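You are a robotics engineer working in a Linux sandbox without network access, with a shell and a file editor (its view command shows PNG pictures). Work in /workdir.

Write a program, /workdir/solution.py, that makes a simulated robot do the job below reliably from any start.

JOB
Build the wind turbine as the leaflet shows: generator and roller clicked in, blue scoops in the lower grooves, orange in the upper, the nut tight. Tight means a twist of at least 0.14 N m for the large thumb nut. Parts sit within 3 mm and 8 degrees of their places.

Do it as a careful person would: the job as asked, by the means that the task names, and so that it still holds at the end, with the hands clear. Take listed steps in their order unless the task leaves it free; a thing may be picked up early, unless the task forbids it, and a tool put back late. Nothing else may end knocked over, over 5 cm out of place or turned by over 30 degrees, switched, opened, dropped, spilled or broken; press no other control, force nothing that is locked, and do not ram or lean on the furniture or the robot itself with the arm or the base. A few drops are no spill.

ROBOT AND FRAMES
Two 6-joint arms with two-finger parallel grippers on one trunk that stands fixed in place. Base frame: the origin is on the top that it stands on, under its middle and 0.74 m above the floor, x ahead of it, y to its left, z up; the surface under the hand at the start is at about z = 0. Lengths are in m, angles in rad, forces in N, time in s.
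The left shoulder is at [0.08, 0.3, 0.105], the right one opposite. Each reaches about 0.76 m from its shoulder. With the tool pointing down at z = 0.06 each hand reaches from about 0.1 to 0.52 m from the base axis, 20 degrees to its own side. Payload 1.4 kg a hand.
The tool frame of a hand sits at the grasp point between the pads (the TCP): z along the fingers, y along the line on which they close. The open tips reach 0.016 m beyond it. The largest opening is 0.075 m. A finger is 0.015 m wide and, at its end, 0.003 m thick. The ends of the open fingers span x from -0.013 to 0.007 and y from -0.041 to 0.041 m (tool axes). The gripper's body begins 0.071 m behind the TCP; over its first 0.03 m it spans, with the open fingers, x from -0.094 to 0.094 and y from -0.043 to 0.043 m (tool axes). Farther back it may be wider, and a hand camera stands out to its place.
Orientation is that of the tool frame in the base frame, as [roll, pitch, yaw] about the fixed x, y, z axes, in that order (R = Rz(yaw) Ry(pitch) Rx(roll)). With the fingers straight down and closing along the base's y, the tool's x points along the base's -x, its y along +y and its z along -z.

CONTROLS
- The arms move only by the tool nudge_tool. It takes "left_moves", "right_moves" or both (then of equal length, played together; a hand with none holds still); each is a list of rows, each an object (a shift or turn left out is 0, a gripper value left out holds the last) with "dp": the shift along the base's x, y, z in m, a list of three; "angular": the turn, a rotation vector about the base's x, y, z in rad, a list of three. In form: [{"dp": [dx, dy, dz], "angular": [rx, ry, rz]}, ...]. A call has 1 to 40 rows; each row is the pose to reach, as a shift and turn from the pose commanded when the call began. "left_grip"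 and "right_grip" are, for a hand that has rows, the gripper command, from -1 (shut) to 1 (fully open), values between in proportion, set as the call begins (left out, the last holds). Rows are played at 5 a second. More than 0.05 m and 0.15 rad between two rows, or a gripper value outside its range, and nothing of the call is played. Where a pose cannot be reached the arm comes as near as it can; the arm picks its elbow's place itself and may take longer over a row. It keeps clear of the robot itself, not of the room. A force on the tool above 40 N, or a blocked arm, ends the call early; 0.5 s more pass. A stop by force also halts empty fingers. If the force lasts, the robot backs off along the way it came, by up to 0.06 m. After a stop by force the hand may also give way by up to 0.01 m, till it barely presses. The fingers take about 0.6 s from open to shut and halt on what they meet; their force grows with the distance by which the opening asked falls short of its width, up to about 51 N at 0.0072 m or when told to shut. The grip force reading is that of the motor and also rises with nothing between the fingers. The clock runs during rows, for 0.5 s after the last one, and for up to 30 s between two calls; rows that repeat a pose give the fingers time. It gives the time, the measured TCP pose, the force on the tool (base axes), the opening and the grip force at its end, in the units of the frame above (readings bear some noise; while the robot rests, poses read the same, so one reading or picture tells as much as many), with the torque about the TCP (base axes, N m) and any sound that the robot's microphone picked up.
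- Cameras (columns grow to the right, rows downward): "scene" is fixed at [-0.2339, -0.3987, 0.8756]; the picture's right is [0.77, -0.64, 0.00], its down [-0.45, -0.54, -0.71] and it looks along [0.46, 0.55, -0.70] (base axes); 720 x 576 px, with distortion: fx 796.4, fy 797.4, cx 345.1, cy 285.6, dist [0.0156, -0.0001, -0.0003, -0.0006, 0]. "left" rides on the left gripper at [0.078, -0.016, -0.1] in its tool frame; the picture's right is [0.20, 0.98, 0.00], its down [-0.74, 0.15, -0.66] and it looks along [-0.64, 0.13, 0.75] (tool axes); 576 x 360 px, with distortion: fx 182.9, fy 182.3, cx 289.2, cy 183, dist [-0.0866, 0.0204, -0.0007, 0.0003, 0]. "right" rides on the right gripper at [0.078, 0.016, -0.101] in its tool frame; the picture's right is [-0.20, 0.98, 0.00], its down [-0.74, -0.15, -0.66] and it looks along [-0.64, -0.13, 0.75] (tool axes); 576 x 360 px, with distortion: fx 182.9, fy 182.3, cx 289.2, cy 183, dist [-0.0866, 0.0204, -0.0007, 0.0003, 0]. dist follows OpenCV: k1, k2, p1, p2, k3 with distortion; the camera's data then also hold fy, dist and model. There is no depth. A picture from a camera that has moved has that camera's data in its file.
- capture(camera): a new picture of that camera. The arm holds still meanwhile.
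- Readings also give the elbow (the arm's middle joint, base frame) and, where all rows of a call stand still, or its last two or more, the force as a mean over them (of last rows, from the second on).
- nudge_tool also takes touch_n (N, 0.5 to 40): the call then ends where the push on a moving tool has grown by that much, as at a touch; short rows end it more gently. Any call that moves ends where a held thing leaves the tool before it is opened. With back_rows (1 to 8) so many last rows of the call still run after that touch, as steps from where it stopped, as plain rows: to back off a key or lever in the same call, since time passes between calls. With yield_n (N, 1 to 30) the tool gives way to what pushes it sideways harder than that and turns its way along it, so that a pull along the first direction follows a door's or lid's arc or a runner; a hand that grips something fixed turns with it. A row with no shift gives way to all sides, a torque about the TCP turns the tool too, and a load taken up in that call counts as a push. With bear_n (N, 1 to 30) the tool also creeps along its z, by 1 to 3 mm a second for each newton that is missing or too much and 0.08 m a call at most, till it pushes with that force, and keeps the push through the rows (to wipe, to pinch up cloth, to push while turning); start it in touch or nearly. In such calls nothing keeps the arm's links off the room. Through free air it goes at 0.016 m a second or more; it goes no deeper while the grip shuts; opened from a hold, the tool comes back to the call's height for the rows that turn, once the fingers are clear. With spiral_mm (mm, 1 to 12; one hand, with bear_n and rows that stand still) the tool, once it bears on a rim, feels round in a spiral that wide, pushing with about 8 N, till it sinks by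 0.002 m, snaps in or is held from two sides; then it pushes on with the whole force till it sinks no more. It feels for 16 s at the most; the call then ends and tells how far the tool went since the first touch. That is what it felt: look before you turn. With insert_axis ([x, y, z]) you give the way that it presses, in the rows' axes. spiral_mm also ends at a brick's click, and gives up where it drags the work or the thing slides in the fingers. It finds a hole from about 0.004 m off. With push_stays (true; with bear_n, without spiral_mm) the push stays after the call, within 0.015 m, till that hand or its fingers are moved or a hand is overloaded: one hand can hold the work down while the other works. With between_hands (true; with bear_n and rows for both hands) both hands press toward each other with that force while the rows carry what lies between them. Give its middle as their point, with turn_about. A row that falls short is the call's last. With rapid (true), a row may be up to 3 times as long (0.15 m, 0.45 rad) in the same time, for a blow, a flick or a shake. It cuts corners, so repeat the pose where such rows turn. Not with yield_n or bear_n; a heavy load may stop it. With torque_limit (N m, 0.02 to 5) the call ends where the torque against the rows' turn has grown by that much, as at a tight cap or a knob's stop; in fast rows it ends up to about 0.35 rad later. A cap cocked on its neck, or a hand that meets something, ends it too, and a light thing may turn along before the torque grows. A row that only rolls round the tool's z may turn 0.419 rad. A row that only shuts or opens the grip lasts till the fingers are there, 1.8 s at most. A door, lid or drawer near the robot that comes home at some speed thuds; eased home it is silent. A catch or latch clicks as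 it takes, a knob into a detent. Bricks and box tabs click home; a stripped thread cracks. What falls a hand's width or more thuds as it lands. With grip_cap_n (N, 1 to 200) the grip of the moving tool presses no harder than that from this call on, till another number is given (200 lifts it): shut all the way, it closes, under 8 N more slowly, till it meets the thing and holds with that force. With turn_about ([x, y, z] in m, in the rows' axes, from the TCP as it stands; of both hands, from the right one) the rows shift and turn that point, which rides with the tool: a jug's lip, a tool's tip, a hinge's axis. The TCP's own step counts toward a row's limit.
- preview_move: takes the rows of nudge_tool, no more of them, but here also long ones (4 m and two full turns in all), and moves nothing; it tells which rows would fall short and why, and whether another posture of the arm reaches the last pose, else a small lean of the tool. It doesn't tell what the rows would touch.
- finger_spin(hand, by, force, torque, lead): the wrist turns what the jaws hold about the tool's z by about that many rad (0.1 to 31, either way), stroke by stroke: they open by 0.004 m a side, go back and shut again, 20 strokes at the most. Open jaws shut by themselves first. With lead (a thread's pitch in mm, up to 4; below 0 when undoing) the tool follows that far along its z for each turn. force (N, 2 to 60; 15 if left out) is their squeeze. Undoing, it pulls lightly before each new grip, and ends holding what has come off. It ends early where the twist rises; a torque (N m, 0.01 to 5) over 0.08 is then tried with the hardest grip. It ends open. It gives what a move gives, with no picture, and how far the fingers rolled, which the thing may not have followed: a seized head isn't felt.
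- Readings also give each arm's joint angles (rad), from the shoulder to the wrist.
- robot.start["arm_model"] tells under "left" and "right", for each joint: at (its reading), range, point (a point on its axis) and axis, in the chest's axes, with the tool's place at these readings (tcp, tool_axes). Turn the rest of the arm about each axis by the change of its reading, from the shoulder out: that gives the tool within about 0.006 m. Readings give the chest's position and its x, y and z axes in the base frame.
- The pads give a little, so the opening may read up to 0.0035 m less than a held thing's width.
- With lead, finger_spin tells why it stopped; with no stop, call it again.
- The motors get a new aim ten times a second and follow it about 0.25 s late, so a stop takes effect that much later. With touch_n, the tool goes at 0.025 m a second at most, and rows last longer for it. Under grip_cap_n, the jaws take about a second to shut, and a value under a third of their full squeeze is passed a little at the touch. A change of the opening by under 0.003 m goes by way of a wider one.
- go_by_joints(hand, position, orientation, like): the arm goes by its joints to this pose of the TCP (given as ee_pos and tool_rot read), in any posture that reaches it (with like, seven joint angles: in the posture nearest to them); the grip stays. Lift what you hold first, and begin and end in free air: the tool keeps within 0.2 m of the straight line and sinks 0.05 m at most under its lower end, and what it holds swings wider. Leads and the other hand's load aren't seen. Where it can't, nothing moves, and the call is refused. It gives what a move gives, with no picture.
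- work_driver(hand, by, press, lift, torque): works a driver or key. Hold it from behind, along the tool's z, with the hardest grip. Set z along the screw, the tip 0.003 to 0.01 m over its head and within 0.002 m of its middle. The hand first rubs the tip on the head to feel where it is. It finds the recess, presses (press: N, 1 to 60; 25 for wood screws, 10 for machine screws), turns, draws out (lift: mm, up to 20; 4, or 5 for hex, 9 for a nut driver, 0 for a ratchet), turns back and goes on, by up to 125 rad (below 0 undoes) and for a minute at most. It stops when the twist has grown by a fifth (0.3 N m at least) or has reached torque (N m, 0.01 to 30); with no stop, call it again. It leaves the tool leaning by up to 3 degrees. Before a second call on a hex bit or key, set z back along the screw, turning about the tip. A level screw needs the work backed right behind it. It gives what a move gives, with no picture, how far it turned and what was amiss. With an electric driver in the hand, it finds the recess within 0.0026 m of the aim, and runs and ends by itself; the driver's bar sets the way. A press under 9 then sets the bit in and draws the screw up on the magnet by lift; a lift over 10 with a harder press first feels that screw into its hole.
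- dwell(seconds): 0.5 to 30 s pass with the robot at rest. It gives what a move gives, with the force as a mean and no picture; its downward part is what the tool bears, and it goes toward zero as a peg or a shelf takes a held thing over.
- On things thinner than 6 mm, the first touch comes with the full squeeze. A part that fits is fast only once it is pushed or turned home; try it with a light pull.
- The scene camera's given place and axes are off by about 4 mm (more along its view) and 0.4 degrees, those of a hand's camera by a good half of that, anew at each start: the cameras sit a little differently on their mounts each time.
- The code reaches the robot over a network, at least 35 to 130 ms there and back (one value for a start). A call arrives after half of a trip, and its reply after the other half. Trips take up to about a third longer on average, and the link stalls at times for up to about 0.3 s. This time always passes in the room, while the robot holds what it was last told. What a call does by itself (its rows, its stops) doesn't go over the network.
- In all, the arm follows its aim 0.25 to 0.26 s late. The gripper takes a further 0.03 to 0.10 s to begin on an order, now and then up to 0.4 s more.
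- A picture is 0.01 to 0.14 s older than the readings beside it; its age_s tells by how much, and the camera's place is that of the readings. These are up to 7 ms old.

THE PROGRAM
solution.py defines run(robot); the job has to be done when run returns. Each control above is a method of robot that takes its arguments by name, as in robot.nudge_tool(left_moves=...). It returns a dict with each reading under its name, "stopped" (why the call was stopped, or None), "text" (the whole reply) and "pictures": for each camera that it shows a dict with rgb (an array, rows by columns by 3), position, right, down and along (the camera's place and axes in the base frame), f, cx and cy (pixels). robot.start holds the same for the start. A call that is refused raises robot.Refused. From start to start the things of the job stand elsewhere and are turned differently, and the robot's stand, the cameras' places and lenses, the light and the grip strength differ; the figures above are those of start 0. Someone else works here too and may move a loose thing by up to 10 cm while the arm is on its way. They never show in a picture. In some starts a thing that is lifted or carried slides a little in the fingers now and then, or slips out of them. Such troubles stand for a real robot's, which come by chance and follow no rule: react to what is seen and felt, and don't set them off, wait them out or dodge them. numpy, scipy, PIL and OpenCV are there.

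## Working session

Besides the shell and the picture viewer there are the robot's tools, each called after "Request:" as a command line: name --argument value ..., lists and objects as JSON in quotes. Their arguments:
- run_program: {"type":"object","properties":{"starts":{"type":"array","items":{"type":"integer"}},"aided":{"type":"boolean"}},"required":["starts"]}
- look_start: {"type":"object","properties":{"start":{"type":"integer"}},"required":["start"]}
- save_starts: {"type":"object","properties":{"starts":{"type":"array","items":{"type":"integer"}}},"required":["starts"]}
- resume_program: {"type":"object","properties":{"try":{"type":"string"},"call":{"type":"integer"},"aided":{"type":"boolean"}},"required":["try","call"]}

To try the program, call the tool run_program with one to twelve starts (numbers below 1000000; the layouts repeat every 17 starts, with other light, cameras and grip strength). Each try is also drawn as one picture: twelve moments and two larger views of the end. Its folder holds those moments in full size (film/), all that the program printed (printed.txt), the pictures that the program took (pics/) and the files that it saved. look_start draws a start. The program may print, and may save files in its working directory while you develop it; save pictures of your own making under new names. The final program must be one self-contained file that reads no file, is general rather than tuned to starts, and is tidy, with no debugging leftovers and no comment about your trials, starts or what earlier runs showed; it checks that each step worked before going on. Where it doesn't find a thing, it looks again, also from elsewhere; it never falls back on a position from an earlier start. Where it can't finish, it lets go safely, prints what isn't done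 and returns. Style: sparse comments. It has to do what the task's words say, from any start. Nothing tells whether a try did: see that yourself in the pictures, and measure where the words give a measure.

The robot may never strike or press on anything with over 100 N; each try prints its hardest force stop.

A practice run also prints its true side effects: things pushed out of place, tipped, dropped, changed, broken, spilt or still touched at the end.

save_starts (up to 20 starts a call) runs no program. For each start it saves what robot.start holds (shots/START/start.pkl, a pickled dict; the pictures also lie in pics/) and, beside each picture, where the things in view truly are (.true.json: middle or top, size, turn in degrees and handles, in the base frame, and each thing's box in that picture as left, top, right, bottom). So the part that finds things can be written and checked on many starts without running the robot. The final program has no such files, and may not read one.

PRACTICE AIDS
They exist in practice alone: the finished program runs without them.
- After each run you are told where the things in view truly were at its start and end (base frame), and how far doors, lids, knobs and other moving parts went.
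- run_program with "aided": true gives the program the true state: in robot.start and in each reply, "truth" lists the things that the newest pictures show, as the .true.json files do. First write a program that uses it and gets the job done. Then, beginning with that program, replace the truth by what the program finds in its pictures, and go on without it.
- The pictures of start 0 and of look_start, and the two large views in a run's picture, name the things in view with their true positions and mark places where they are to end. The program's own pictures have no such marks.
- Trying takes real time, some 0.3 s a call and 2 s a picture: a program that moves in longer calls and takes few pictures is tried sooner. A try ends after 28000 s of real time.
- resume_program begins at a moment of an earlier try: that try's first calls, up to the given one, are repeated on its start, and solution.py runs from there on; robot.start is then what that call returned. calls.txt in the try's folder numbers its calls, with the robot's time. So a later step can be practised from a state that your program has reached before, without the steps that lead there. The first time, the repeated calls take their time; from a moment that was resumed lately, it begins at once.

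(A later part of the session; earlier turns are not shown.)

```bash
cd /workdir && cat dev/f_arm.py dev/g_cell.py
```

```text
from e_find import *


# ------------------------------------------------------------- moving arms

class Setback(Exception):
    """A step did not work out."""


class Slipped(Setback):
    """A part has left the fingers."""


WIDEST = 0.075


class Arm:
    def __init__(self, cell, hand):
        self.cell, self.hand, self.held, self.calibrated, self.surveys = cell, hand, None, False, 0
        self.parked, self.held_gap, self.goal, self.shunned = False, 0.0, None, []
        self.slack = np.array([2, 3.7, 4.5, 10, 11.5, 11.5]) * 1e-3
        self.aim = self.reading = self.pose_in(cell.robot.start)
        self.tool = Tool(hand, inverse(hand, self.reading))
        self.camera = Node(camera_mount(hand), self.tool)
        self.fingers = [Node(Pose(), self.tool, kind) for kind in ('finger+', 'finger-')]
        self.palm, self.links, self.fittings = Node(Pose(), self.tool, 'palm'), Node(Pose()), Node(Pose(), self.tool)
        cell.belief.assume(self.tool, np.diag(Tool.VARIANCE)).assume(self.camera, doubt(1.8, 2, 0.25, 0.25))
        self.read(cell.robot.start)

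    def pose_in(self, reply):
        turn = Rotation.from_euler('xyz', reply[self.hand + '_tool_rot'])
        return Pose(reply[self.hand + '_ee_pos'], turn.as_matrix())

    def read(self, reply):
        self.reading, self.gap = self.pose_in(reply), reply[self.hand + '_finger_gap']
        self.joints = list(reply[self.hand + '_joint angles'])
        self.force, self.torque = (np.array(reply[self.hand + key]) for key in ('_contact_force', '_wrist_torque'))
        self.cell.belief.fade(self.tool, self.tool.follow(inverse(self.hand, self.reading)), Tool.VARIANCE)
        for finger, side in zip(self.fingers, (1, -1)):
            finger.state = Pose((0, side * self.gap / 2, 0))
        self.links.state, self.links.shape = self.tool.seat, Shape(Balls(*link_balls(self.hand, self.tool.angles)))
        centres, radii = hand_balls(self.hand, round(self.gap / MM))
        behind = centres[:, 2] < -0.06
        self.fittings.shape = Shape(Balls(centres[behind], radii[behind] + 5 * MM))

    def rows(self, aims):
        steps = [aim.minus(self.aim) for aim in aims]
        return {self.hand + '_moves': [{'dp': step[:3].tolist(), 'angular': step[3:].tolist()} for step in steps]}

    def play(self, aims, gap=None, **options):
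        """Sends the aims as rows; gives the last reply."""
        aims = [row for start, aim in zip([self.aim, *aims], aims) for row in self.ramp(aim, 0.24, start)]
        self.parked = False
        if gap is not None:
            options[self.hand + '_grip'] = float(np.clip(2 * gap / WIDEST - 1, -1, 1))
        for first in range(0, len(aims), 40):
            batch = aims[first:first + 40]
            reply = self.cell.take(self.cell.robot.nudge_tool(**self.rows(batch), **options))
            if reply['stopped'] or 'out of reach' in reply['text']:
                self.aim = self.reading
                break
            self.aim = batch[-1]
        self.check_hold()
        return reply

    def inch(self, shift=(0, 0, 0)):
        """A tiny step to an absolute aim, which the arm keeps more closely than a row."""
        robot, aim = self.cell.robot, self.aim.shifted(shift)
        try:
            reply = robot.go_by_joints(hand=self.hand, position=aim.p.tolist(), like=self.joints,
                                       orientation=Rotation.from_matrix(aim.R).as_euler('xyz').tolist())
        except robot.Refused:
            reply = robot.nudge_tool(**self.rows([aim]))
        self.cell.take(reply)
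        self.aim = self.reading if reply['stopped'] else aim
        self.check_hold()

    def check_hold(self):
        """After a slip the fingers open on the spot, as they may have shut on a thinner end of the part."""
        if self.held and self.gap < max(self.held_gap - 5 * MM, 1.2 * MM):
            part, self.held = self.held, None
            self.cell.lost.append(Node(on_table(part.world), None, part.kind))
            self.grip(self.held_gap + 8 * MM)
            raise Slipped(f'the {part.kind} slipped out of the fingers')

    def ramp(self, aim, speed, start=None):
        """Aims along a straight line."""
        start = start or self.aim
        step = aim.minus(start)
        rows = int(max(norm(step[:3]) / (0.2 * speed), norm(step[3:]) / 0.14)) + 1
        return [start.plus(step * (i + 1) / rows) for i in range(rows)]

    def grip(self, gap, force=200):
        self.play([self.aim] * (3 if gap else 5), gap, grip_cap_n=force)

    def aim_for(self, pose):
        angles = self.tool.angles_for(pose)
        if self.tool.room(angles) < -0.02:
            raise Setback('a pose is out of reach')
        return self.tool.reading_at(angles)

    def lag(self):
        return inverse(self.hand, self.aim) - self.tool.q

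    def slide(self, pose, speed=0.06):
        """A straight move. Each joint's aim leads by the slack that friction takes up."""
        goal, lag = inverse(self.hand, self.aim_for(pose)), np.clip(self.lag(), -1.6 * self.slack, 1.6 * self.slack)
        way = np.tanh((goal - self.tool.q) / 0.002)
        lead = lag + (self.slack * way - lag * np.abs(way)) * np.where(lag * np.sign(way) > self.slack / 2, 0.4, 1)
        start, aim = (forward(self.hand, angles + lead)[0] for angles in (self.tool.q, goal))
        return self.play(self.ramp(aim, speed, start) + [aim])

    def sink(self, point, goal, steer_above=0.0, press=5.0):
        """Steers a point of the tool down to a goal by millimetres. At a touch it eases off and ends."""
        forces, leads = [], []
        for count in range(25):
            miss = goal - self.tool.world(point)
            if miss[2] > -0.5 * MM:
                break
            self.inch(np.r_[np.clip(0.65 * miss[:2], -2 * MM, 2 * MM) * (-miss[2] > steer_above), -MM])
            forces.append(self.force[2])
            leads.append(self.aim.p - self.reading.p)
            strain = leads[-1] - np.median(leads[:4], axis=0)
            if count > 3 and (forces[-1] > max(forces[:4]) + press or norm(strain) > (1.5 + 0.4 * press) * MM):
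                self.inch(-0.8 * strain)
                break
        debug('   sink', *forces)

    def rise(self):
        """Straight up over everything, leaning outward as the wrist demands."""
        pose, across = self.tool.world, self.tool.axes[1]
        lean = 0.5 + self.tool.angles[1:4].sum()
        self.slide(pose.plus(np.r_[max(0.265 - pose.p[2], 0) * UP, -max(lean, 0) * across]), 0.12)

    def lift(self, height, speed=0.03):
        """Straight up by this much; where the wrist is at its end, the hand leans outward a little."""
        poses = [self.tool.world.plus(np.r_[height * UP, -lean * self.tool.axes[1]]) for lean in np.arange(8) * 0.02]
        self.slide(max(poses, key=lambda pose: min(self.tool.room(self.tool.angles_for(pose)), -0.01)), speed)

    def clearance(self, postures, obstacles, gap=None, load=None):
        """Least distance of the arm and its load from the obstacles in each posture."""
        hand, radii = hand_balls(self.hand, round((self.gap if gap is None else gap) / MM))
        if load is not None:
            hand, radii = np.vstack([hand, load]), np.r_[radii, np.zeros(len(load))]
        centres, own = [], []
        for angles in postures:
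            links, link_radii = link_balls(self.hand, angles)
            balls = forward(self.hand, angles)[0](hand)
            own.append(np.min(Balls(links[:7], link_radii[:7] - 0.01).distance(balls) - radii))
            centres.append(np.vstack([links[3:], balls]))
        radii = np.tile(np.r_[link_radii[3:], radii], len(postures))
        centres = self.tool.seat(np.vstack(centres))
        distance = centres[:, 2] + np.where(radii < 5 * MM, 0.012, 0)
        for thing in obstacles:
            near = np.flatnonzero(norm(centres - thing.world(thing.shape.middle)) < thing.shape.size + radii + 0.05)
            for solid in thing.shape.solids if len(near) else ():
                distance[near] = np.minimum(distance[near], solid.distance(thing.world.local(centres[near])))
        return np.minimum((distance - radii).reshape(len(postures), -1).min(1), own)

    def can_take(self, pose, margin, gap=None):
        angles = self.tool.angles_for(pose)
        return self.tool.room(angles) > 0.02 and self.clearance([angles], self.cell.obstacles(self), gap)[0] > margin

    def would_go(self, pose):
        """Whether the robot, which keeps well clear of itself, would go straight to this pose."""
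        return 'fall short' not in self.cell.robot.preview_move(**self.rows([self.aim_for(pose)]))['text']

    def dislike(self, pose):
        """An added cost for poses like those at which something has gone wrong."""
        widths = (0.05, 0.05, 0.2, 0.45, 0.45, 0.45)
        return sum(5 * np.exp(-norm(pose.minus(other) / widths) ** 2) for other in self.shunned)

    def load(self):
        return self.held.state(skin(self.held.kind)) if self.held else None

    def posture(self, bearing, reach, height, tilt, swivel=0.0):
        spot = arm_root(self.hand) * (1, 1, 0) + polar(bearing, reach, height)
        return inverse(self.hand, Pose(spot, hand_rotation(bearing, tilt) @ rot_z(-swivel)))

    def route(self, goal):
        """Postures that lead to the goal clear of everything known."""
        start, obstacles, load = self.tool.angles, self.cell.obstacles(self), self.load()
        ends = [self.tool.pose_at(angles) for angles in (start, goal)]
        at_ends = self.clearance([start, goal], obstacles, load=load)
        sides = []
        for angles, pose in zip((start, goal), ends):
            shifts = [*np.outer((0.03, 0.07, 0.12), UP), *polar(pose.yaw + np.arange(8) * np.pi / 4, 0.07, 0.03)]
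            lifted = [self.tool.angles_for(pose.shifted(shift)) for shift in shifts]
            lifted += [self.posture(angles[0], *stop, angles[5] * share) for stop in STOPS for share in (0, 1)]
            sides.append([q for q in lifted if self.tool.room(q) > 0.02])
        stops = [start, goal] + sides[0] + sides[1]
        lengths = cdist(stops * JOINT_WEIGHTS, stops * JOINT_WEIGHTS) + 0.03
        for margin, flare in ((0.025, 0.3), (0.012, 0.15)) if self.calibrated else ((0.05, 0.2), (0.03, 0.1)):
            costs, clear = lengths.copy(), set()
            while True:
                before = dijkstra(costs, indices=1, return_predecessors=True)[1]
                if before[0] < 0:
                    break
                path = [0]
                while path[-1] != 1:
                    path.append(before[path[-1]])
                for i, j in set(zip(path, path[1:])) - clear:
                    between = np.linspace(stops[i], stops[j], int(lengths[i, j] / 0.008))
                    spots = np.array([self.tool.pose_at(angles).p for angles in between])
                    eased = [min(room, 0.7 * room) - MM + flare * np.maximum(norm(spots - end.p) - 0.025, 0)
                             for room, end in zip(at_ends, ends)]
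                    if np.any(self.clearance(between, obstacles, load=load) < np.minimum(margin, np.minimum(*eased))):
                        costs[i, j] = costs[j, i] = np.inf
                        break
                    clear.add((i, j))
                else:
                    return [stops[i] for i in path]
        raise Setback('there is no free way for the arm')

    def leg(self, start, end):
        """Aims from one posture to another, the closer together the nearer the arm is to something."""
        shares = np.linspace(0, 1, int(norm((end - start) * JOINT_WEIGHTS) / 0.006) + 2)
        postures = start + shares[:, None] * (end - start)
        poses = [forward(self.hand, angles)[0] for angles in postures]
        steps = np.array([later.minus(earlier) for earlier, later in zip(poses, poses[1:])])
        way = np.r_[0, np.cumsum(np.maximum(norm(steps[:, :3]), 0.3 * norm(steps[:, 3:])))]
        stride = np.clip(0.7 * self.clearance(postures, self.cell.obstacles(self), load=self.load()), 6 * MM, 0.04)
        stride[[0, -1]] = np.minimum(stride[[0, -1]], 0.02)
        stride = (stride + 0.35 * np.abs(way[:, None] - way)).min(1)
        rows = np.r_[0, np.cumsum(np.diff(way) / stride[1:])]
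        shares = np.interp(np.linspace(0, rows[-1], int(rows[-1]) + 2)[1:], rows, shares)
        return [self.tool.reading_at(start + share * (end - start)) for share in shares]

    def go_to(self, posture):
        """Goes to a posture by a free way."""
        if self.tool.room(posture) < 0:
            raise Setback('a pose is out of reach')
        path = self.route(posture)
        aims = self.ramp(self.tool.reading_at(path[0]), 0.1)
        for start, end in zip(path, path[1:]):
            aims += self.leg(start, end)
        reply = self.play(aims + aims[-1:] * 2)
        if reply['stopped'] or norm(self.tool.world.p - self.tool.pose_at(posture).p) > 0.025:
            raise Setback(f'the {self.hand} arm stopped short')
        self.slack += 0.1 * (np.abs(self.lag()) - self.slack) * (np.abs(path[-1] - path[-2]) > 0.05)

    def travel(self, pose):
        self.goal = pose
        try:
            self.go_to(self.tool.angles_for(pose))
        except Setback as trouble:
            if not isinstance(trouble, Slipped):
                self.shun()
            raise

    def shun(self):
        self.shunned.append(self.goal)


JOINT_WEIGHTS = np.array([0.35, 0.35, 0.3, 0.22, 0.2, 0.2])
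STOPS = ((0.2, 0.14, 0.1), (0.24, 0.27, 0.5), (0.36, 0.28, 0.55), (0.33, 0.15, 0.25))


@functools.lru_cache(maxsize=None)
def skin(kind):
    """Points on a part's sides and bottom."""
    body = SHAPES[kind].solids[0]
    rings = [(solid, solid.radius, z) for solid in SHAPES[kind].solids[:2]
             for z in np.linspace(solid.z0, solid.z1, int((solid.z1 - solid.z0) / 0.01) + 2)]
    rings += [(body, radius, body.z0) for radius in np.arange(0.02, body.radius - 5 * MM, 0.01)]
    return np.vstack([polar(solid.arc(0.01), radius, z) for solid, radius, z in rings])
from f_arm import *


# ------------------------------------------------------------ the workplace

KIT = {'disc': 1, 'blue': 3, 'orange': 3, 'plate': 2, 'wheel': 1, 'generator': 1, 'nut': 1, 'roller': 1, 'bearing': 1}
# How far edges are sought from where they are expected, round by round (pixels).
NARROW, WIDE = (5, 3, 2), (10, 5, 3, 2)


class Cell:
    """What is known of the arms, the cameras and the things on the table."""

    def __init__(self, robot):
        self.robot, self.belief = robot, Belief()
        self.scene_camera = Node(camera_pose(robot.start['pictures']['scene']))
        self.belief.assume(self.scene_camera, doubt(3.5, 4.5, 0.3, 0.3))
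        self.arms = [Arm(self, hand) for hand in SIDE]
        self.fixtures, self.bounds = [Node(Pose(), None, 'trunk')], [Node(Pose(), None, 'trunk margin')]
        self.base, self.loose, self.lost, self.fitted, self.clicks = None, [], [], [], 0

    def take(self, reply):
        for arm in self.arms:
            arm.read(reply)
        return self.listen(reply)

    def listen(self, reply):
        for line in reply['text'].splitlines():
            if line.startswith('heard'):
                self.clicks += line.count('snap') - line.count('pop')
        return reply

    def things(self):
        return [self.base] * bool(self.base) + self.fitted + self.loose + [arm.held for arm in self.arms if arm.held]

    def obstacles(self, arm=None):
        """All that stands on the table and, if an arm is given, the other arm."""
        others = [node for a in self.arms if arm not in (None, a) for node in (a.links, a.fittings, *a.fingers)]
        standing = [self.base] * bool(self.base) + self.fitted + self.loose + self.lost
        return self.fixtures + self.bounds + standing + others

    def scene(self, view):
        """All that may show in a view."""
        bodies = [node for arm in self.arms for node in (arm.links, arm.palm, *arm.fingers)]
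        return self.fixtures + self.things() + bodies + [a.fittings for a in self.arms if a.camera is not view.node]

    def view(self, arm=None):
        name, camera = (arm.hand, arm.camera) if arm else ('scene', self.scene_camera)
        return View(self.listen(self.robot.capture(camera=name))['pictures'][name], camera)

    def sightings(self, views, things):
        return [(view, things, self.scene(view)) for view in views]

    def update(self, views, reaches=NARROW):
        """Brings the belief in line with the views; gives the outlines, and the things that are not where expected."""
        things, before = self.things(), self.belief.snapshot()
        outlines = self.belief.fit(self.sightings(views, things), reaches)
        odd = [thing for thing in things if not agrees(outlines, thing, 0.45)]
        if odd:
            self.belief.restore(before)
            outlines = self.belief.fit(self.sightings(views, [thing for thing in things if thing not in odd]), reaches)
        for part in self.loose:
            self.belief.loosen(part, doubt(0.2, 0, 0, 2))
        return outlines, odd

    def look(self, *views, reaches=NARROW):
        """Updates the belief, gives up loose parts that have gone, and seeks the missing ones."""
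        outlines, odd = self.update(views, reaches)
        for part in [part for part in self.loose if part in odd or not agrees(outlines, part, 0.85)]:
            if part in odd and not self.refit(part, views):
                self.lose(part)
            elif part.kind in SCOOPS and any(misread(view, part, self.scene(view)) for view in views):
                debug('misread', part.kind)
                self.lose(part)
        for view in views:
            self.seek(view)
        return odd

    def refit(self, part, views):
        """Follows a loose part that has been nudged a little, if it shows there."""
        before = part.state
        outlines = Belief().assume(part, doubt(4, yaw=15)).fit(self.sightings(views, [part]), (6, 3, 2))
        self.belief.assume(part, doubt(2, yaw=8))
        if not agrees(outlines, part, 0.65):
            part.state = before
        return part.state is not before

    def lose(self, part):
        """Gives up a part's place, but keeps clear of it till the part has been found again."""
        self.loose.remove(part)
        self.lost.append(part)

    def missing(self, kind):
        return KIT[kind] - sum(thing.kind == kind for thing in self.things())

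    def seek(self, view):
        x, y, _ = self.base.world.p
        low, high = (-0.03, y - 0.46), (x + 0.36, y + 0.48)
        if view.node is not self.scene_camera:
            below = view.node.parent.world.p[:2]
            low, high = np.maximum(low, below - 0.3), np.minimum(high, below + 0.3)
        for kind in KIT:
            while self.missing(kind) and np.all(np.subtract(high, low) > 0.05):
                score, part = find(view, kind, self.scene(view), low, high)
                if not part or score < self.least_score(part):
                    break
                self.add_loose(part, view)

    def least_score(self, part):
        """A match has to be the better the deeper it lies among the parts of the other kit."""
        return np.interp(self.base.world.local(part.world.p)[0], (0.33, 0.45), (0.5, 0.8))

    def add_loose(self, part, view):
        self.belief.forget_all_but(self.things(), KIT)
        self.loose.append(part)
        self.lost = [old for old in self.lost if self.missing(old.kind) and norm(old.world.p - part.world.p) > 0.025]
        SHAPES['other kit'].solids[0].clearings.append(self.base.world.local(part.world.p)[:2])
        self.belief.assume(part, doubt(10, yaw=20)).fit([(view, [part], self.scene(view))], (2,))

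    def find_base(self, view, least_score=0.35):
        score, base = find(view, 'base', self.scene(view), (0.1, -0.6), (0.65, 0.75))
        if score > least_score:
            self.base = base
            self.fixtures.append(Node(Pose(), base, 'leaflets'))
            self.bounds += [Node(Pose(), base, kind) for kind in ('wall', 'other kit')]
            self.belief.assume(base, doubt(10, yaw=5))
            self.look(self.view(), reaches=NARROW if view.node is self.scene_camera else WIDE)

    def calibrate(self, arm, view):
        """The first match of a hand's view, which may be off by several degrees."""
        self.belief.fit([(view, arm.fingers, [arm.palm, *arm.fingers])], (6, 3, 2))
        before, results = self.belief.snapshot(), []
        for wrist in [(0, 0, 0), *itertools.product((-0.04, 0.04), repeat=3)]:
            guess = np.zeros(len(self.belief.cov))
            guess[self.belief.slots[arm.tool]][3:6] = wrist
            outlines = self.belief.fit([(view, self.things(), self.scene(view))], (20, 10, 5, 3), guess)
            found, count = matched(outlines)
            agreeing = sum(o.count >= 15 and o.found > 0.7 * o.count for o in outlines)
            results.append((found / max(count, 1) * (agreeing >= 2), self.belief.snapshot()))
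            self.belief.restore(before)
            if results[-1][0] > 0.75:
                break
        share, best = max(results, key=lambda result: result[0])
        if share > 0.6:
            self.belief.restore(best)
            arm.calibrated = True

    def lookouts(self, arm):
        """Postures from which the hand's camera sees the table, those that face the base first."""
        facing = heading(self.base.world.p - arm_root(arm.hand))
        for reach, height, tilt in ((0.2, 0.15, 0.1), (0.34, 0.15, 0.15), (0.27, 0.25, 0.45)):
            for turn in (0, -0.6, 0.6, -1.1, 1.1):
                posture = arm.posture(facing + turn * SIDE[arm.hand], reach, height, tilt, 0.4 * turn)
                margin = 0.02 if arm.calibrated else 0.04
                if arm.tool.room(posture) > 0.02 and arm.clearance([posture], self.obstacles(arm))[0] > margin:
                    yield posture

    def survey(self, arm, done):
        for posture in self.lookouts(arm):
            if done():
                return
            try:
                arm.go_to(posture)
            except Setback:
                continue
            self.look(self.view())
            view = self.view(arm)
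            if not arm.calibrated:
                self.calibrate(arm, view)
            if arm.calibrated:
                self.look(view, reaches=WIDE)
                arm.surveys += 1

    def park(self, arm):
        if not arm.parked:
            places = ((1.2, 0.37), (1.2, 0.25), (0.9, 0.25), (0.6, 0.25), (0.3, 0.25), (0, 0.25))
            postures = [arm.posture(bearing * SIDE[arm.hand], reach, 0.2, 0.3) for bearing, reach in places]
            arm.go_to(postures[np.minimum(arm.clearance(postures, self.obstacles(arm)), 0.05).argmax()])
            arm.parked = True

    def make_way_for(self, arm):
        self.park(self.arms[arm is self.arms[0]])

    def search(self, kind):
        """Looks round with one hand after the other till all parts of this kind are known."""
        if self.missing(kind):
            self.look(*[self.view(arm) for arm in self.arms if arm.calibrated and not arm.parked], self.view())
        for arm in self.arms:
            if self.missing(kind):
                self.make_way_for(arm)
                self.survey(arm, lambda: not self.missing(kind))
        if not any(part.kind == kind for part in self.loose):
            raise Setback(f'no {kind} is in sight')

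    def complete(self):
        return not any(self.missing(kind) for kind in KIT)

    def views_from_above(self):
        """Views for finding the base, with the arms in one high posture after another."""
        left, right = self.arms
        yield self.view()
        for arm, bearing, reach in ((right, -1.2, 0.37), (left, -0.5, 0.26), (left, 0.4, 0.26), (right, 0.5, 0.26)):
            arm.go_to(arm.posture(bearing, reach, 0.28, 0.6))
            yield self.view()
            yield self.view(arm)
        raise Setback('the base is not in sight')

    def explore(self):
        if not self.base:
            self.find_base(self.view(), 0.6)
        for arm in self.arms:
            arm.rise()
            arm.inch()
        views = self.views_from_above()
        while not self.base:
            self.find_base(next(views))
        self.arms.sort(key=lambda arm: norm(self.base.world.p - arm_root(arm.hand)))
        builder, helper = self.arms
        self.park(helper)
        self.look(self.view())
        self.survey(builder, lambda: builder.surveys >= 3 and self.complete())
```

```bash
cd /workdir && cat dev/h_plan.py; cat dev/x_dev.py; cat build.py
```

```text
from g_cell import *


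# --------------------------------------------------------- choosing grasps

# Width between the pads and height of the finger tips on the part (mm); squeeze (N); leans of the hand (degrees),
# the best first; and leans that are good enough to move the part on the table.
Hold = collections.namedtuple('Hold', 'width tip squeeze tilts spare_tilts')
HOLDS = {
    'generator': Hold(28, 12, 40, (0, 10, 20), (35, 50)),
    'roller': Hold(14, 2, 40, (10, 0, 20), (35, 50)),
    'bearing': Hold(22, 1, 25, (45, 40, 35), (25, 10, 0)),
    'wheel': Hold(56, 1.5, 25, (45, 40, 35), (25, 10, 0)),
    'plate': Hold(18, 43, 40, (37, 42, 20), (0, 55)),
    'blue': Hold(2, 42, 30, (30, 7, 40, 20, 0), (50, 60)),
    'orange': Hold(2, 42, 30, (30, 40, 20, 10, 0), (50, 60)),
    'disc': Hold(18, 4, 40, (22, 30, 38), (10, 0)),
    'nut': Hold(30, 2.5, 25, (25, 32, 40), (10, 0)),
}
PINCH = np.array([0, 0, 0.012])
Plan = collections.namedtuple('Plan', 'cost arm part grasp spot')


def grasp_pose(point, yaw, tilt):
    """The tool's pose that has the lowest point of the finger tips at this point of a part."""
    R = hand_rotation(yaw, tilt)
    forward_by = min(7, 1 + tilt / DEG / 7)
    return Pose(point - R @ (forward_by, 0, 16) * MM + (7 - forward_by) * MM * np.sin(tilt) * UP, R)


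def grasps(kind):
    """Ways to hold a part as (cost, the tool's pose in the part's frame)."""
    hold = HOLDS[kind]
    for rank, tilt in enumerate(np.array(hold.tilts + hold.spare_tilts) * DEG):
        spare = 7 * (rank >= len(hold.tilts))
        if kind in SCOOPS:
            for arc, side in itertools.product(np.linspace(-45, 45, 7) * DEG, (-1, 1)):
                yaw = arc + side * np.pi / 2
                pinch = polar(arc, 15.4, hold.tip) + polar(yaw, 5.5 * tilt - 3.6)
                yield 0.3 * rank + arc ** 2 + spare, grasp_pose(pinch * MM, yaw, tilt)
        else:
            for yaw in np.arange(0, 120, 15) * DEG if kind == 'plate' else (0,):
                yield 0.5 * rank + spare, grasp_pose(hold.tip * MM * UP, yaw, tilt)


def seated(kind, grasp):
    """The grasp once the pads have shut: they tip a scoop's curved wall a little outward."""
    pinch = grasp(PINCH)
    tip = np.cross(unit(pinch * (1, 1, 0)), UP) * (2 * DEG if kind in SCOOPS else 0)
    return Pose(pinch, rot_exp(tip)) @ Pose(-pinch) @ grasp


def turns(kind):
    """Turns about its axis that leave a part as it was."""
    yaws = (0,) if kind in SCOOPS else THIRDS if kind == 'plate' else np.arange(0, 360, 12) * DEG
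    return [upright((0, 0, 0), yaw) for yaw in yaws]


def open_gap(kind):
    return min((HOLDS[kind].width + 16) * MM, WIDEST)


def release_gap(kind):
    return (HOLDS[kind].width + 8) * MM


def hover_height(kind):
    return SHAPES[kind].height + (12 - HOLDS[kind].tip) * MM


def effort(arm, poses, rises, obstacles, gap, slack=1.0):
    """How awkward each tool pose is, taken at each of these heights above it; infinite where it can't be taken."""
    postures = [[arm.tool.angles_for(pose.raised(dz)) for dz in rises] for pose in poses]
    room = np.array([min(map(arm.tool.room, column)) for column in postures])
    costs, within = np.full(len(poses), np.inf), np.flatnonzero(room > 0.04 * slack)
    if len(within):
        free = arm.clearance([q for i in within for q in postures[i]], obstacles, gap).reshape(len(within), -1).min(1)
        wrist = np.array([postures[i][0][4:] for i in within])
        costs[within] = 0.1 / room[within] + 8 * MM / np.clip(free, MM, 0.03) + 0.15 * norm(wrist) ** 2
        costs[within] += np.where(free > 2.5 * MM * slack, [arm.dislike(poses[i]) for i in within], np.inf)
    return costs


def easiest(arm, places, holds, rises, obstacles, gap):
    """For each grasp, the least effort among these poses of the part, and the number of that pose."""
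    poses = [place @ grasp for grasp in holds for place in places]
    costs = effort(arm, poses, rises, obstacles, gap).reshape(len(holds), -1)
    return costs.min(1), costs.argmin(1)


def free_spots(cell, kind, without, count=10):
    """Places on the table that have room for a part and lie well within the reach of the building arm."""
    root = arm_root(cell.arms[0].hand) * (1, 1, 0)
    spots = root + polar(np.arange(-80, 81, 5)[:, None] * DEG, np.arange(0.22, 0.47, 0.03), 0.01).reshape(-1, 3)
    room = np.min([solid.distance(thing.world.local(spots)) for thing in cell.fixtures + cell.bounds + cell.things()
                   if thing is not without for solid in thing.shape.solids], axis=0) - SHAPES[kind].radius
    merit = np.where(room > 0.015, np.minimum(room, 0.06) - 0.1 * norm(spots - cell.base.world.p), -np.inf)
    chosen = []
    while len(chosen) < count and np.isfinite(merit.max()):
        chosen.append(spots[merit.argmax()] * (1, 1, 0))
        merit[norm(spots - chosen[-1]) < 0.08] = -np.inf
    return chosen


def standing(kind, spots):
    """Different poses of a part on these spots."""
    span = 360 if kind in SCOOPS else 120 if kind == 'plate' else 1
    return [upright(spot, yaw) for spot in spots for yaw in np.arange(0, span, 30) * DEG]


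def table_efforts(arm, part, poses, holds):
    """The least effort for each pose of a part on the table and each grasp, and the turn that goes with it."""
    kind, obstacles = part.kind, [thing for thing in arm.cell.obstacles() if thing is not part]
    rises = np.linspace(0, hover_height(kind), 3)
    results = [easiest(arm, [pose @ turn for turn in turns(kind)], holds, rises, obstacles, open_gap(kind))
               for pose in poses]
    return np.array([costs for costs, _ in results]), np.array([turn for _, turn in results])


def plan_fetch(cell, kind, holds, own_costs, fitting_costs):
    """The easiest way to get a part into the building hand: at once, or by way of a spot on the table."""
    builder, plans, later_costs = cell.arms[0], [], own_costs + fitting_costs
    parts = [part for part in cell.loose if part.kind == kind]
    for part in parts:
        (costs,), (turn,) = table_efforts(builder, part, [part.world], holds)
        best = np.argmin(costs + later_costs)
        plans.append(Plan((costs + later_costs)[best], builder, part, turns(kind)[turn[best]] @ holds[best], None))
    finals = np.argsort(later_costs)[:2]
    for arm, detour in zip(cell.arms, (3, 6)):
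        for part in parts:
            if min(plan.cost for plan in plans) < later_costs.min() + detour + 1.5:
                break
            (costs,), (turn,) = table_efforts(arm, part, [part.world], holds)
            firsts = [i for i in np.argsort(costs + 0.3 * np.minimum(own_costs, 2))[:3] if np.isfinite(costs[i])]
            poses = standing(kind, free_spots(cell, kind, part))
            if firsts and poses:
                onward = table_efforts(builder, part, poses, [holds[i] for i in finals])[0] + later_costs[finals]
                totals = table_efforts(arm, part, poses, [holds[i] for i in firsts])[0] + costs[firsts]
                totals += (onward.min(1) + 2 * norm([pose.p - part.world.p for pose in poses]))[:, None]
                spot, first = np.unravel_index(totals.argmin(), totals.shape)
                best = firsts[first]
                plans.append(Plan(totals.min() + detour, arm, part, turns(kind)[turn[best]] @ holds[best], poses[spot]))
    return min(plans, key=lambda plan: plan.cost)
import os
os.environ['OPENBLAS_NUM_THREADS']='1'
from x_util import *
import g_cell
from g_cell import *
LOG=[1]
class Tap:
    def __init__(s,robot,n=0): s.r=robot;s.start=robot.start;s.Refused=robot.Refused;s.n=n;s.t=robot.start.get('time',0);s.truth=robot.start.get('truth') or [];s.last=robot.start;LOG[0] and pickle.dump((n,robot.start),open('start.pkl','wb'))
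    def __getattr__(s,name):
        if name.startswith('_') or name=='r': raise AttributeError(name)
        def call(**k):
            s.n+=1;r=getattr(s.r,name)(**k);s.t=r.get('time',s.t)
            if name=='capture': s.truth=(s.truth if s.prev=='capture' else [])+(r.get('truth') or [])
            else: s.last=r;s.truth=r.get('truth') or s.truth
            s.prev=name
            if LOG[0]:
                with open('log.pkl','ab') as f: pickle.dump((s.n,name,k,dict(r,pictures={c:{a:b for a,b in p.items() if a!='rgb'} for c,p in (r.get('pictures') or {}).items()})),f)
            extra=[l for l in r['text'].split('\n') if l and not l.startswith(('stops so far','time','left_','right_','chest','left joints','right joints'))] if name!='capture' else [l for l in r['text'].split('\n') if l.startswith('heard')]
            if extra: print(f'  [{s.n} t{s.t}]',' | '.join(extra)[:300])
            return r
        return call
    prev=''
def err(cell,t):
    c=[x for x in cell.robot.truth if KIND.get(x['name'])==t.kind]
    if not c: return None
    mid=t.world((.009*(t.kind in SCOOPS),0,t.shape.height/2))
    x=min(c,key=lambda x:norm(mid-x['centre']))
    if norm(mid-x['centre'])>.03 and len(c)<KIT[t.kind]: return None
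    e=list(((mid-x['centre'])*1000).round(1))
    if t.kind in('plate',)+SCOOPS: e.append(round(wrap(t.world.yaw-true_pose(x).yaw,2*np.pi/(3 if t.kind=='plate' else 1))/DEG,1))
    return '('+' '.join(f'{v:g}' for v in e)+(f' tilt {x["tilt"]}/{t.world.lean/DEG:.1f}' if x['tilt'] or t.world.lean>.01 else '')+')'
_update=Cell.update
VERBOSE=[0]
def update(self,views,reaches=(5,3,2)):
    t0=time.time();o,odd=_update(self,views,reaches);r=self.robot
    for v in views: cv2.imwrite(f'v{r.n:04d}_{"s" if v.node is self.scene_camera else "h"}.jpg',overlay(v,o,2)[...,::-1] if v.node is self.scene_camera else overlay(v,o,2)[::-1,::-1,::-1])
    if odd or VERBOSE[0]: print(f'  [{r.n} t{r.t}] look',matched(o),f'{time.time()-t0:.1f}s','ODD' if odd else '',*[f'{t.kind}{err(self,t)}' for t in odd])
    return o,odd
Cell.update=update
_add=Cell.add_loose
def add_loose(self,part,view):
    _add(self,part,view);print(f'  [{self.robot.n}] found',part.kind,(part.world.p[:2]*1000).round(),err(self,part))
Cell.add_loose=add_loose
def save(job,tag):
    cell=getattr(job,'cell',job);r=cell.robot;cell.robot=None
    pickle.dump((job,r.n),open(f'state_{tag}.pkl','wb'));cell.robot=r;print(f'SAVED {tag} at call {r.n} t{r.t}')
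def load(robot,path):
    job,n=pickle.load(open('/workdir/runs/'+path+'.pkl','rb'));cell=getattr(job,'cell',job);cell.robot=Tap(robot,n);cell.__dict__.setdefault('lost',[])
    SHAPES['other kit']=cell.bounds[-1].shape
    for t in cell.things()+cell.fixtures+cell.bounds: t.shape=SHAPES[t.kind]
    return job
def report(cell): print('errors',*[f'{t.kind}{err(cell,t)}' for t in cell.things()[1:]])
from i_job import *
def truth_of(cell,t):
    c=[x for x in cell.robot.truth if KIND.get(x['name'])==t.kind]
    mid=t.world((.009*(t.kind in SCOOPS),0,t.shape.height/2))
    return min(c,key=lambda x:norm(mid-x['centre'])) if c else None
def f1(v): return ' '.join(f'{x:.1f}'.replace('.0','') for x in v)
def gauge(cell):
    if not hasattr(cell,'true_shaft'):
        e=[t.world((.009*(t.kind in SCOOPS),0,t.shape.height/2))-x['centre'] for t in cell.loose for x in [truth_of(cell,t)] if x]
        e=[v for v in e if norm(v)<.02]
        if len(e)<3: return np.zeros(3)
        cell.true_shaft=np.r_[np.round((cell.base.world.p-np.median(e,0)-(.045,.025,0))[:2]/.05)*.05+(.045,.025),0]
    return cell.base.world.p-cell.true_shaft
def tell(cell,t,tag=''):
    x=truth_of(cell,t);b=gauge(cell);mid=t.world((.009*(t.kind in SCOOPS),0,t.shape.height/2))
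    print(f'[{cell.robot.n}]',tag,t.kind,'est',f1((t.world.p-cell.base.world.p)*1000),'lean',f1(t.world.R[:2,2]/DEG),*(('| err',f1((mid-b-x['centre'])*1e3),'| z',f1(np.array(x['foot_top_z'])*1000),'yaw',x['yaw'],'tilt',x['tilt']) if x else ()))
def note(self,tag):
    cell=self.cell;a=cell.arms[0];part=a.held or cell.fitted[-1]
    x=truth_of(cell,part);b=gauge(cell);mid=part.world((.009*(part.kind in SCOOPS),0,part.shape.height/2))
    print(f'[{cell.robot.n}]',part.kind,tag,'off',f1((part.world.p-self.seat.world.p)*1e3),*(('| err',f1((mid-b-x['centre'])*1e3),'| foot',round(x['foot_top_z'][0]*1e3),'tilt',x['tilt'],f'({part.world.lean/DEG:.1f})') if x else ()),'| F',f1(a.force))
import i_job,h_plan,f_arm,e_find
for m in (i_job,h_plan,g_cell,f_arm,e_find): m.debug=print;m.note=note
def devrun(robot,*a,**k):
    import contextlib,re
    try:
        with open('v.txt','w') as f,contextlib.redirect_stdout(f): _devrun(robot,*a,**k)
    finally:
        L=open('v.txt').read().split('\n')
        print(*[l[:90] for l in L if re.match('Trying|STOP|CHECK|real|slid|misread|The |A plate|askew -?([5-9]|[0-9][0-9])',l) or 'thud' in l or 'pop' in l or 'out of reach' in l or 'force' in l][-14:],sep='\n')
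        print('tries',''.join(l.split()[1][0] for l in L if ' entered ' in l))
def _devrun(robot,state=None,upto=14):
    t0=time.time()
    if state: cell=load(robot,state)
    else:
        cell=Cell(Tap(robot))
    try:
        if not state: persist(cell,cell.explore,2);gauge(cell);save(cell,'s0')
        for k,step in list(enumerate(LEAFLET))[len(cell.fitted):upto]:
            persist(cell,Step(cell,*step).run);tell(cell,cell.fitted[-1],'done');save(cell,f's{k+1}')
    except (Setback,robot.Refused) as e: print('STOPPED',e);save(cell,'end')
    withdraw(cell);print('real',round(time.time()-t0),'clicks',cell.clicks)
AIDED=[1]
def load_hold(robot,path):
    cell,n,arm,part,grasp=pickle.load(open('/workdir/runs/'+path+'.pkl','rb'));cell.robot=Tap(robot,n);SHAPES['other kit']=cell.bounds[-1].shape
    for t in cell.things()+cell.fixtures+cell.bounds+[x for a in cell.arms for x in a.fingers+[a.palm]]: t.shape=SHAPES[t.kind]
    take_over(arm,part,grasp);return cell

class Replay:
    class Refused(Exception): pass
    def __init__(s,run,after=0):
        import glob
        s.dir='/workdir/runs/'+run;LOG[0]=0;s.log=[];f=open(s.dir+'/log.pkl','rb');s.start=pickle.load(open(s.dir+'/start.pkl','rb'))[1]
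        pics=(sorted((p for p in glob.glob(s.dir+'/pics/*.png') if '/000_' not in p),key=lambda p:int(p.split('/')[-1].split('_')[0])))
        while f.peek(1):
            n,name,k,r=pickle.load(f)
            s.log.append((n,name,k,r))
        for n,_,_,r in s.log[::-1]:
            for c,p in r['pictures'].items():
                if pics: p['file']=pics.pop();assert c in p['file'],(n,c,p['file'])
        s.by={e[0]:e for e in s.log};s.n=max(after,s.log[0][0]-1)
    def get(s,n):
        r=s.by[n][3]
        return dict(r,pictures={c:dict(p,rgb=cv2.imread(p['file'])[...,::-1]) for c,p in r['pictures'].items()})
    def __getattr__(s,name):
        if name.startswith('_'): raise AttributeError(name)
        def call(**k):
            s.n+=1
            if s.n not in s.by or s.by[s.n][1]!=name: raise EOFError(f'replay ends at {s.n} {name}')
            return s.get(s.n)
        return call
"""Joins the layers into one file without the debugging lines."""
import re,sys,ast,glob
src=''
for f in sorted(glob.glob('/workdir/dev/[a-i]_*.py')):
    src+=re.sub(r'^from [a-i]_\w+ import \*\n','',open(f).read())
L=[l for l in src.split('\n') if not re.match(r'\s*(debug|note)\(',l) and not l.startswith('debug = note')]
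out=[]
ind=lambda l:len(l)-len(l.lstrip())
for i,l in enumerate(L):
    if l.rstrip().endswith(':') and l.strip().startswith('if ') and (not L[i+1].strip() or ind(L[i+1])<=ind(l)): sys.exit('empty if: '+l)
    out.append(l)
src='\n'.join(out);ast.parse(src)
assert 'debug' not in src and 'note(' not in src
open(sys.argv[1] if len(sys.argv)>1 else '/workdir/solution.py','w').write(src);print(len(out),'lines; longest',max(map(len,out)))
```

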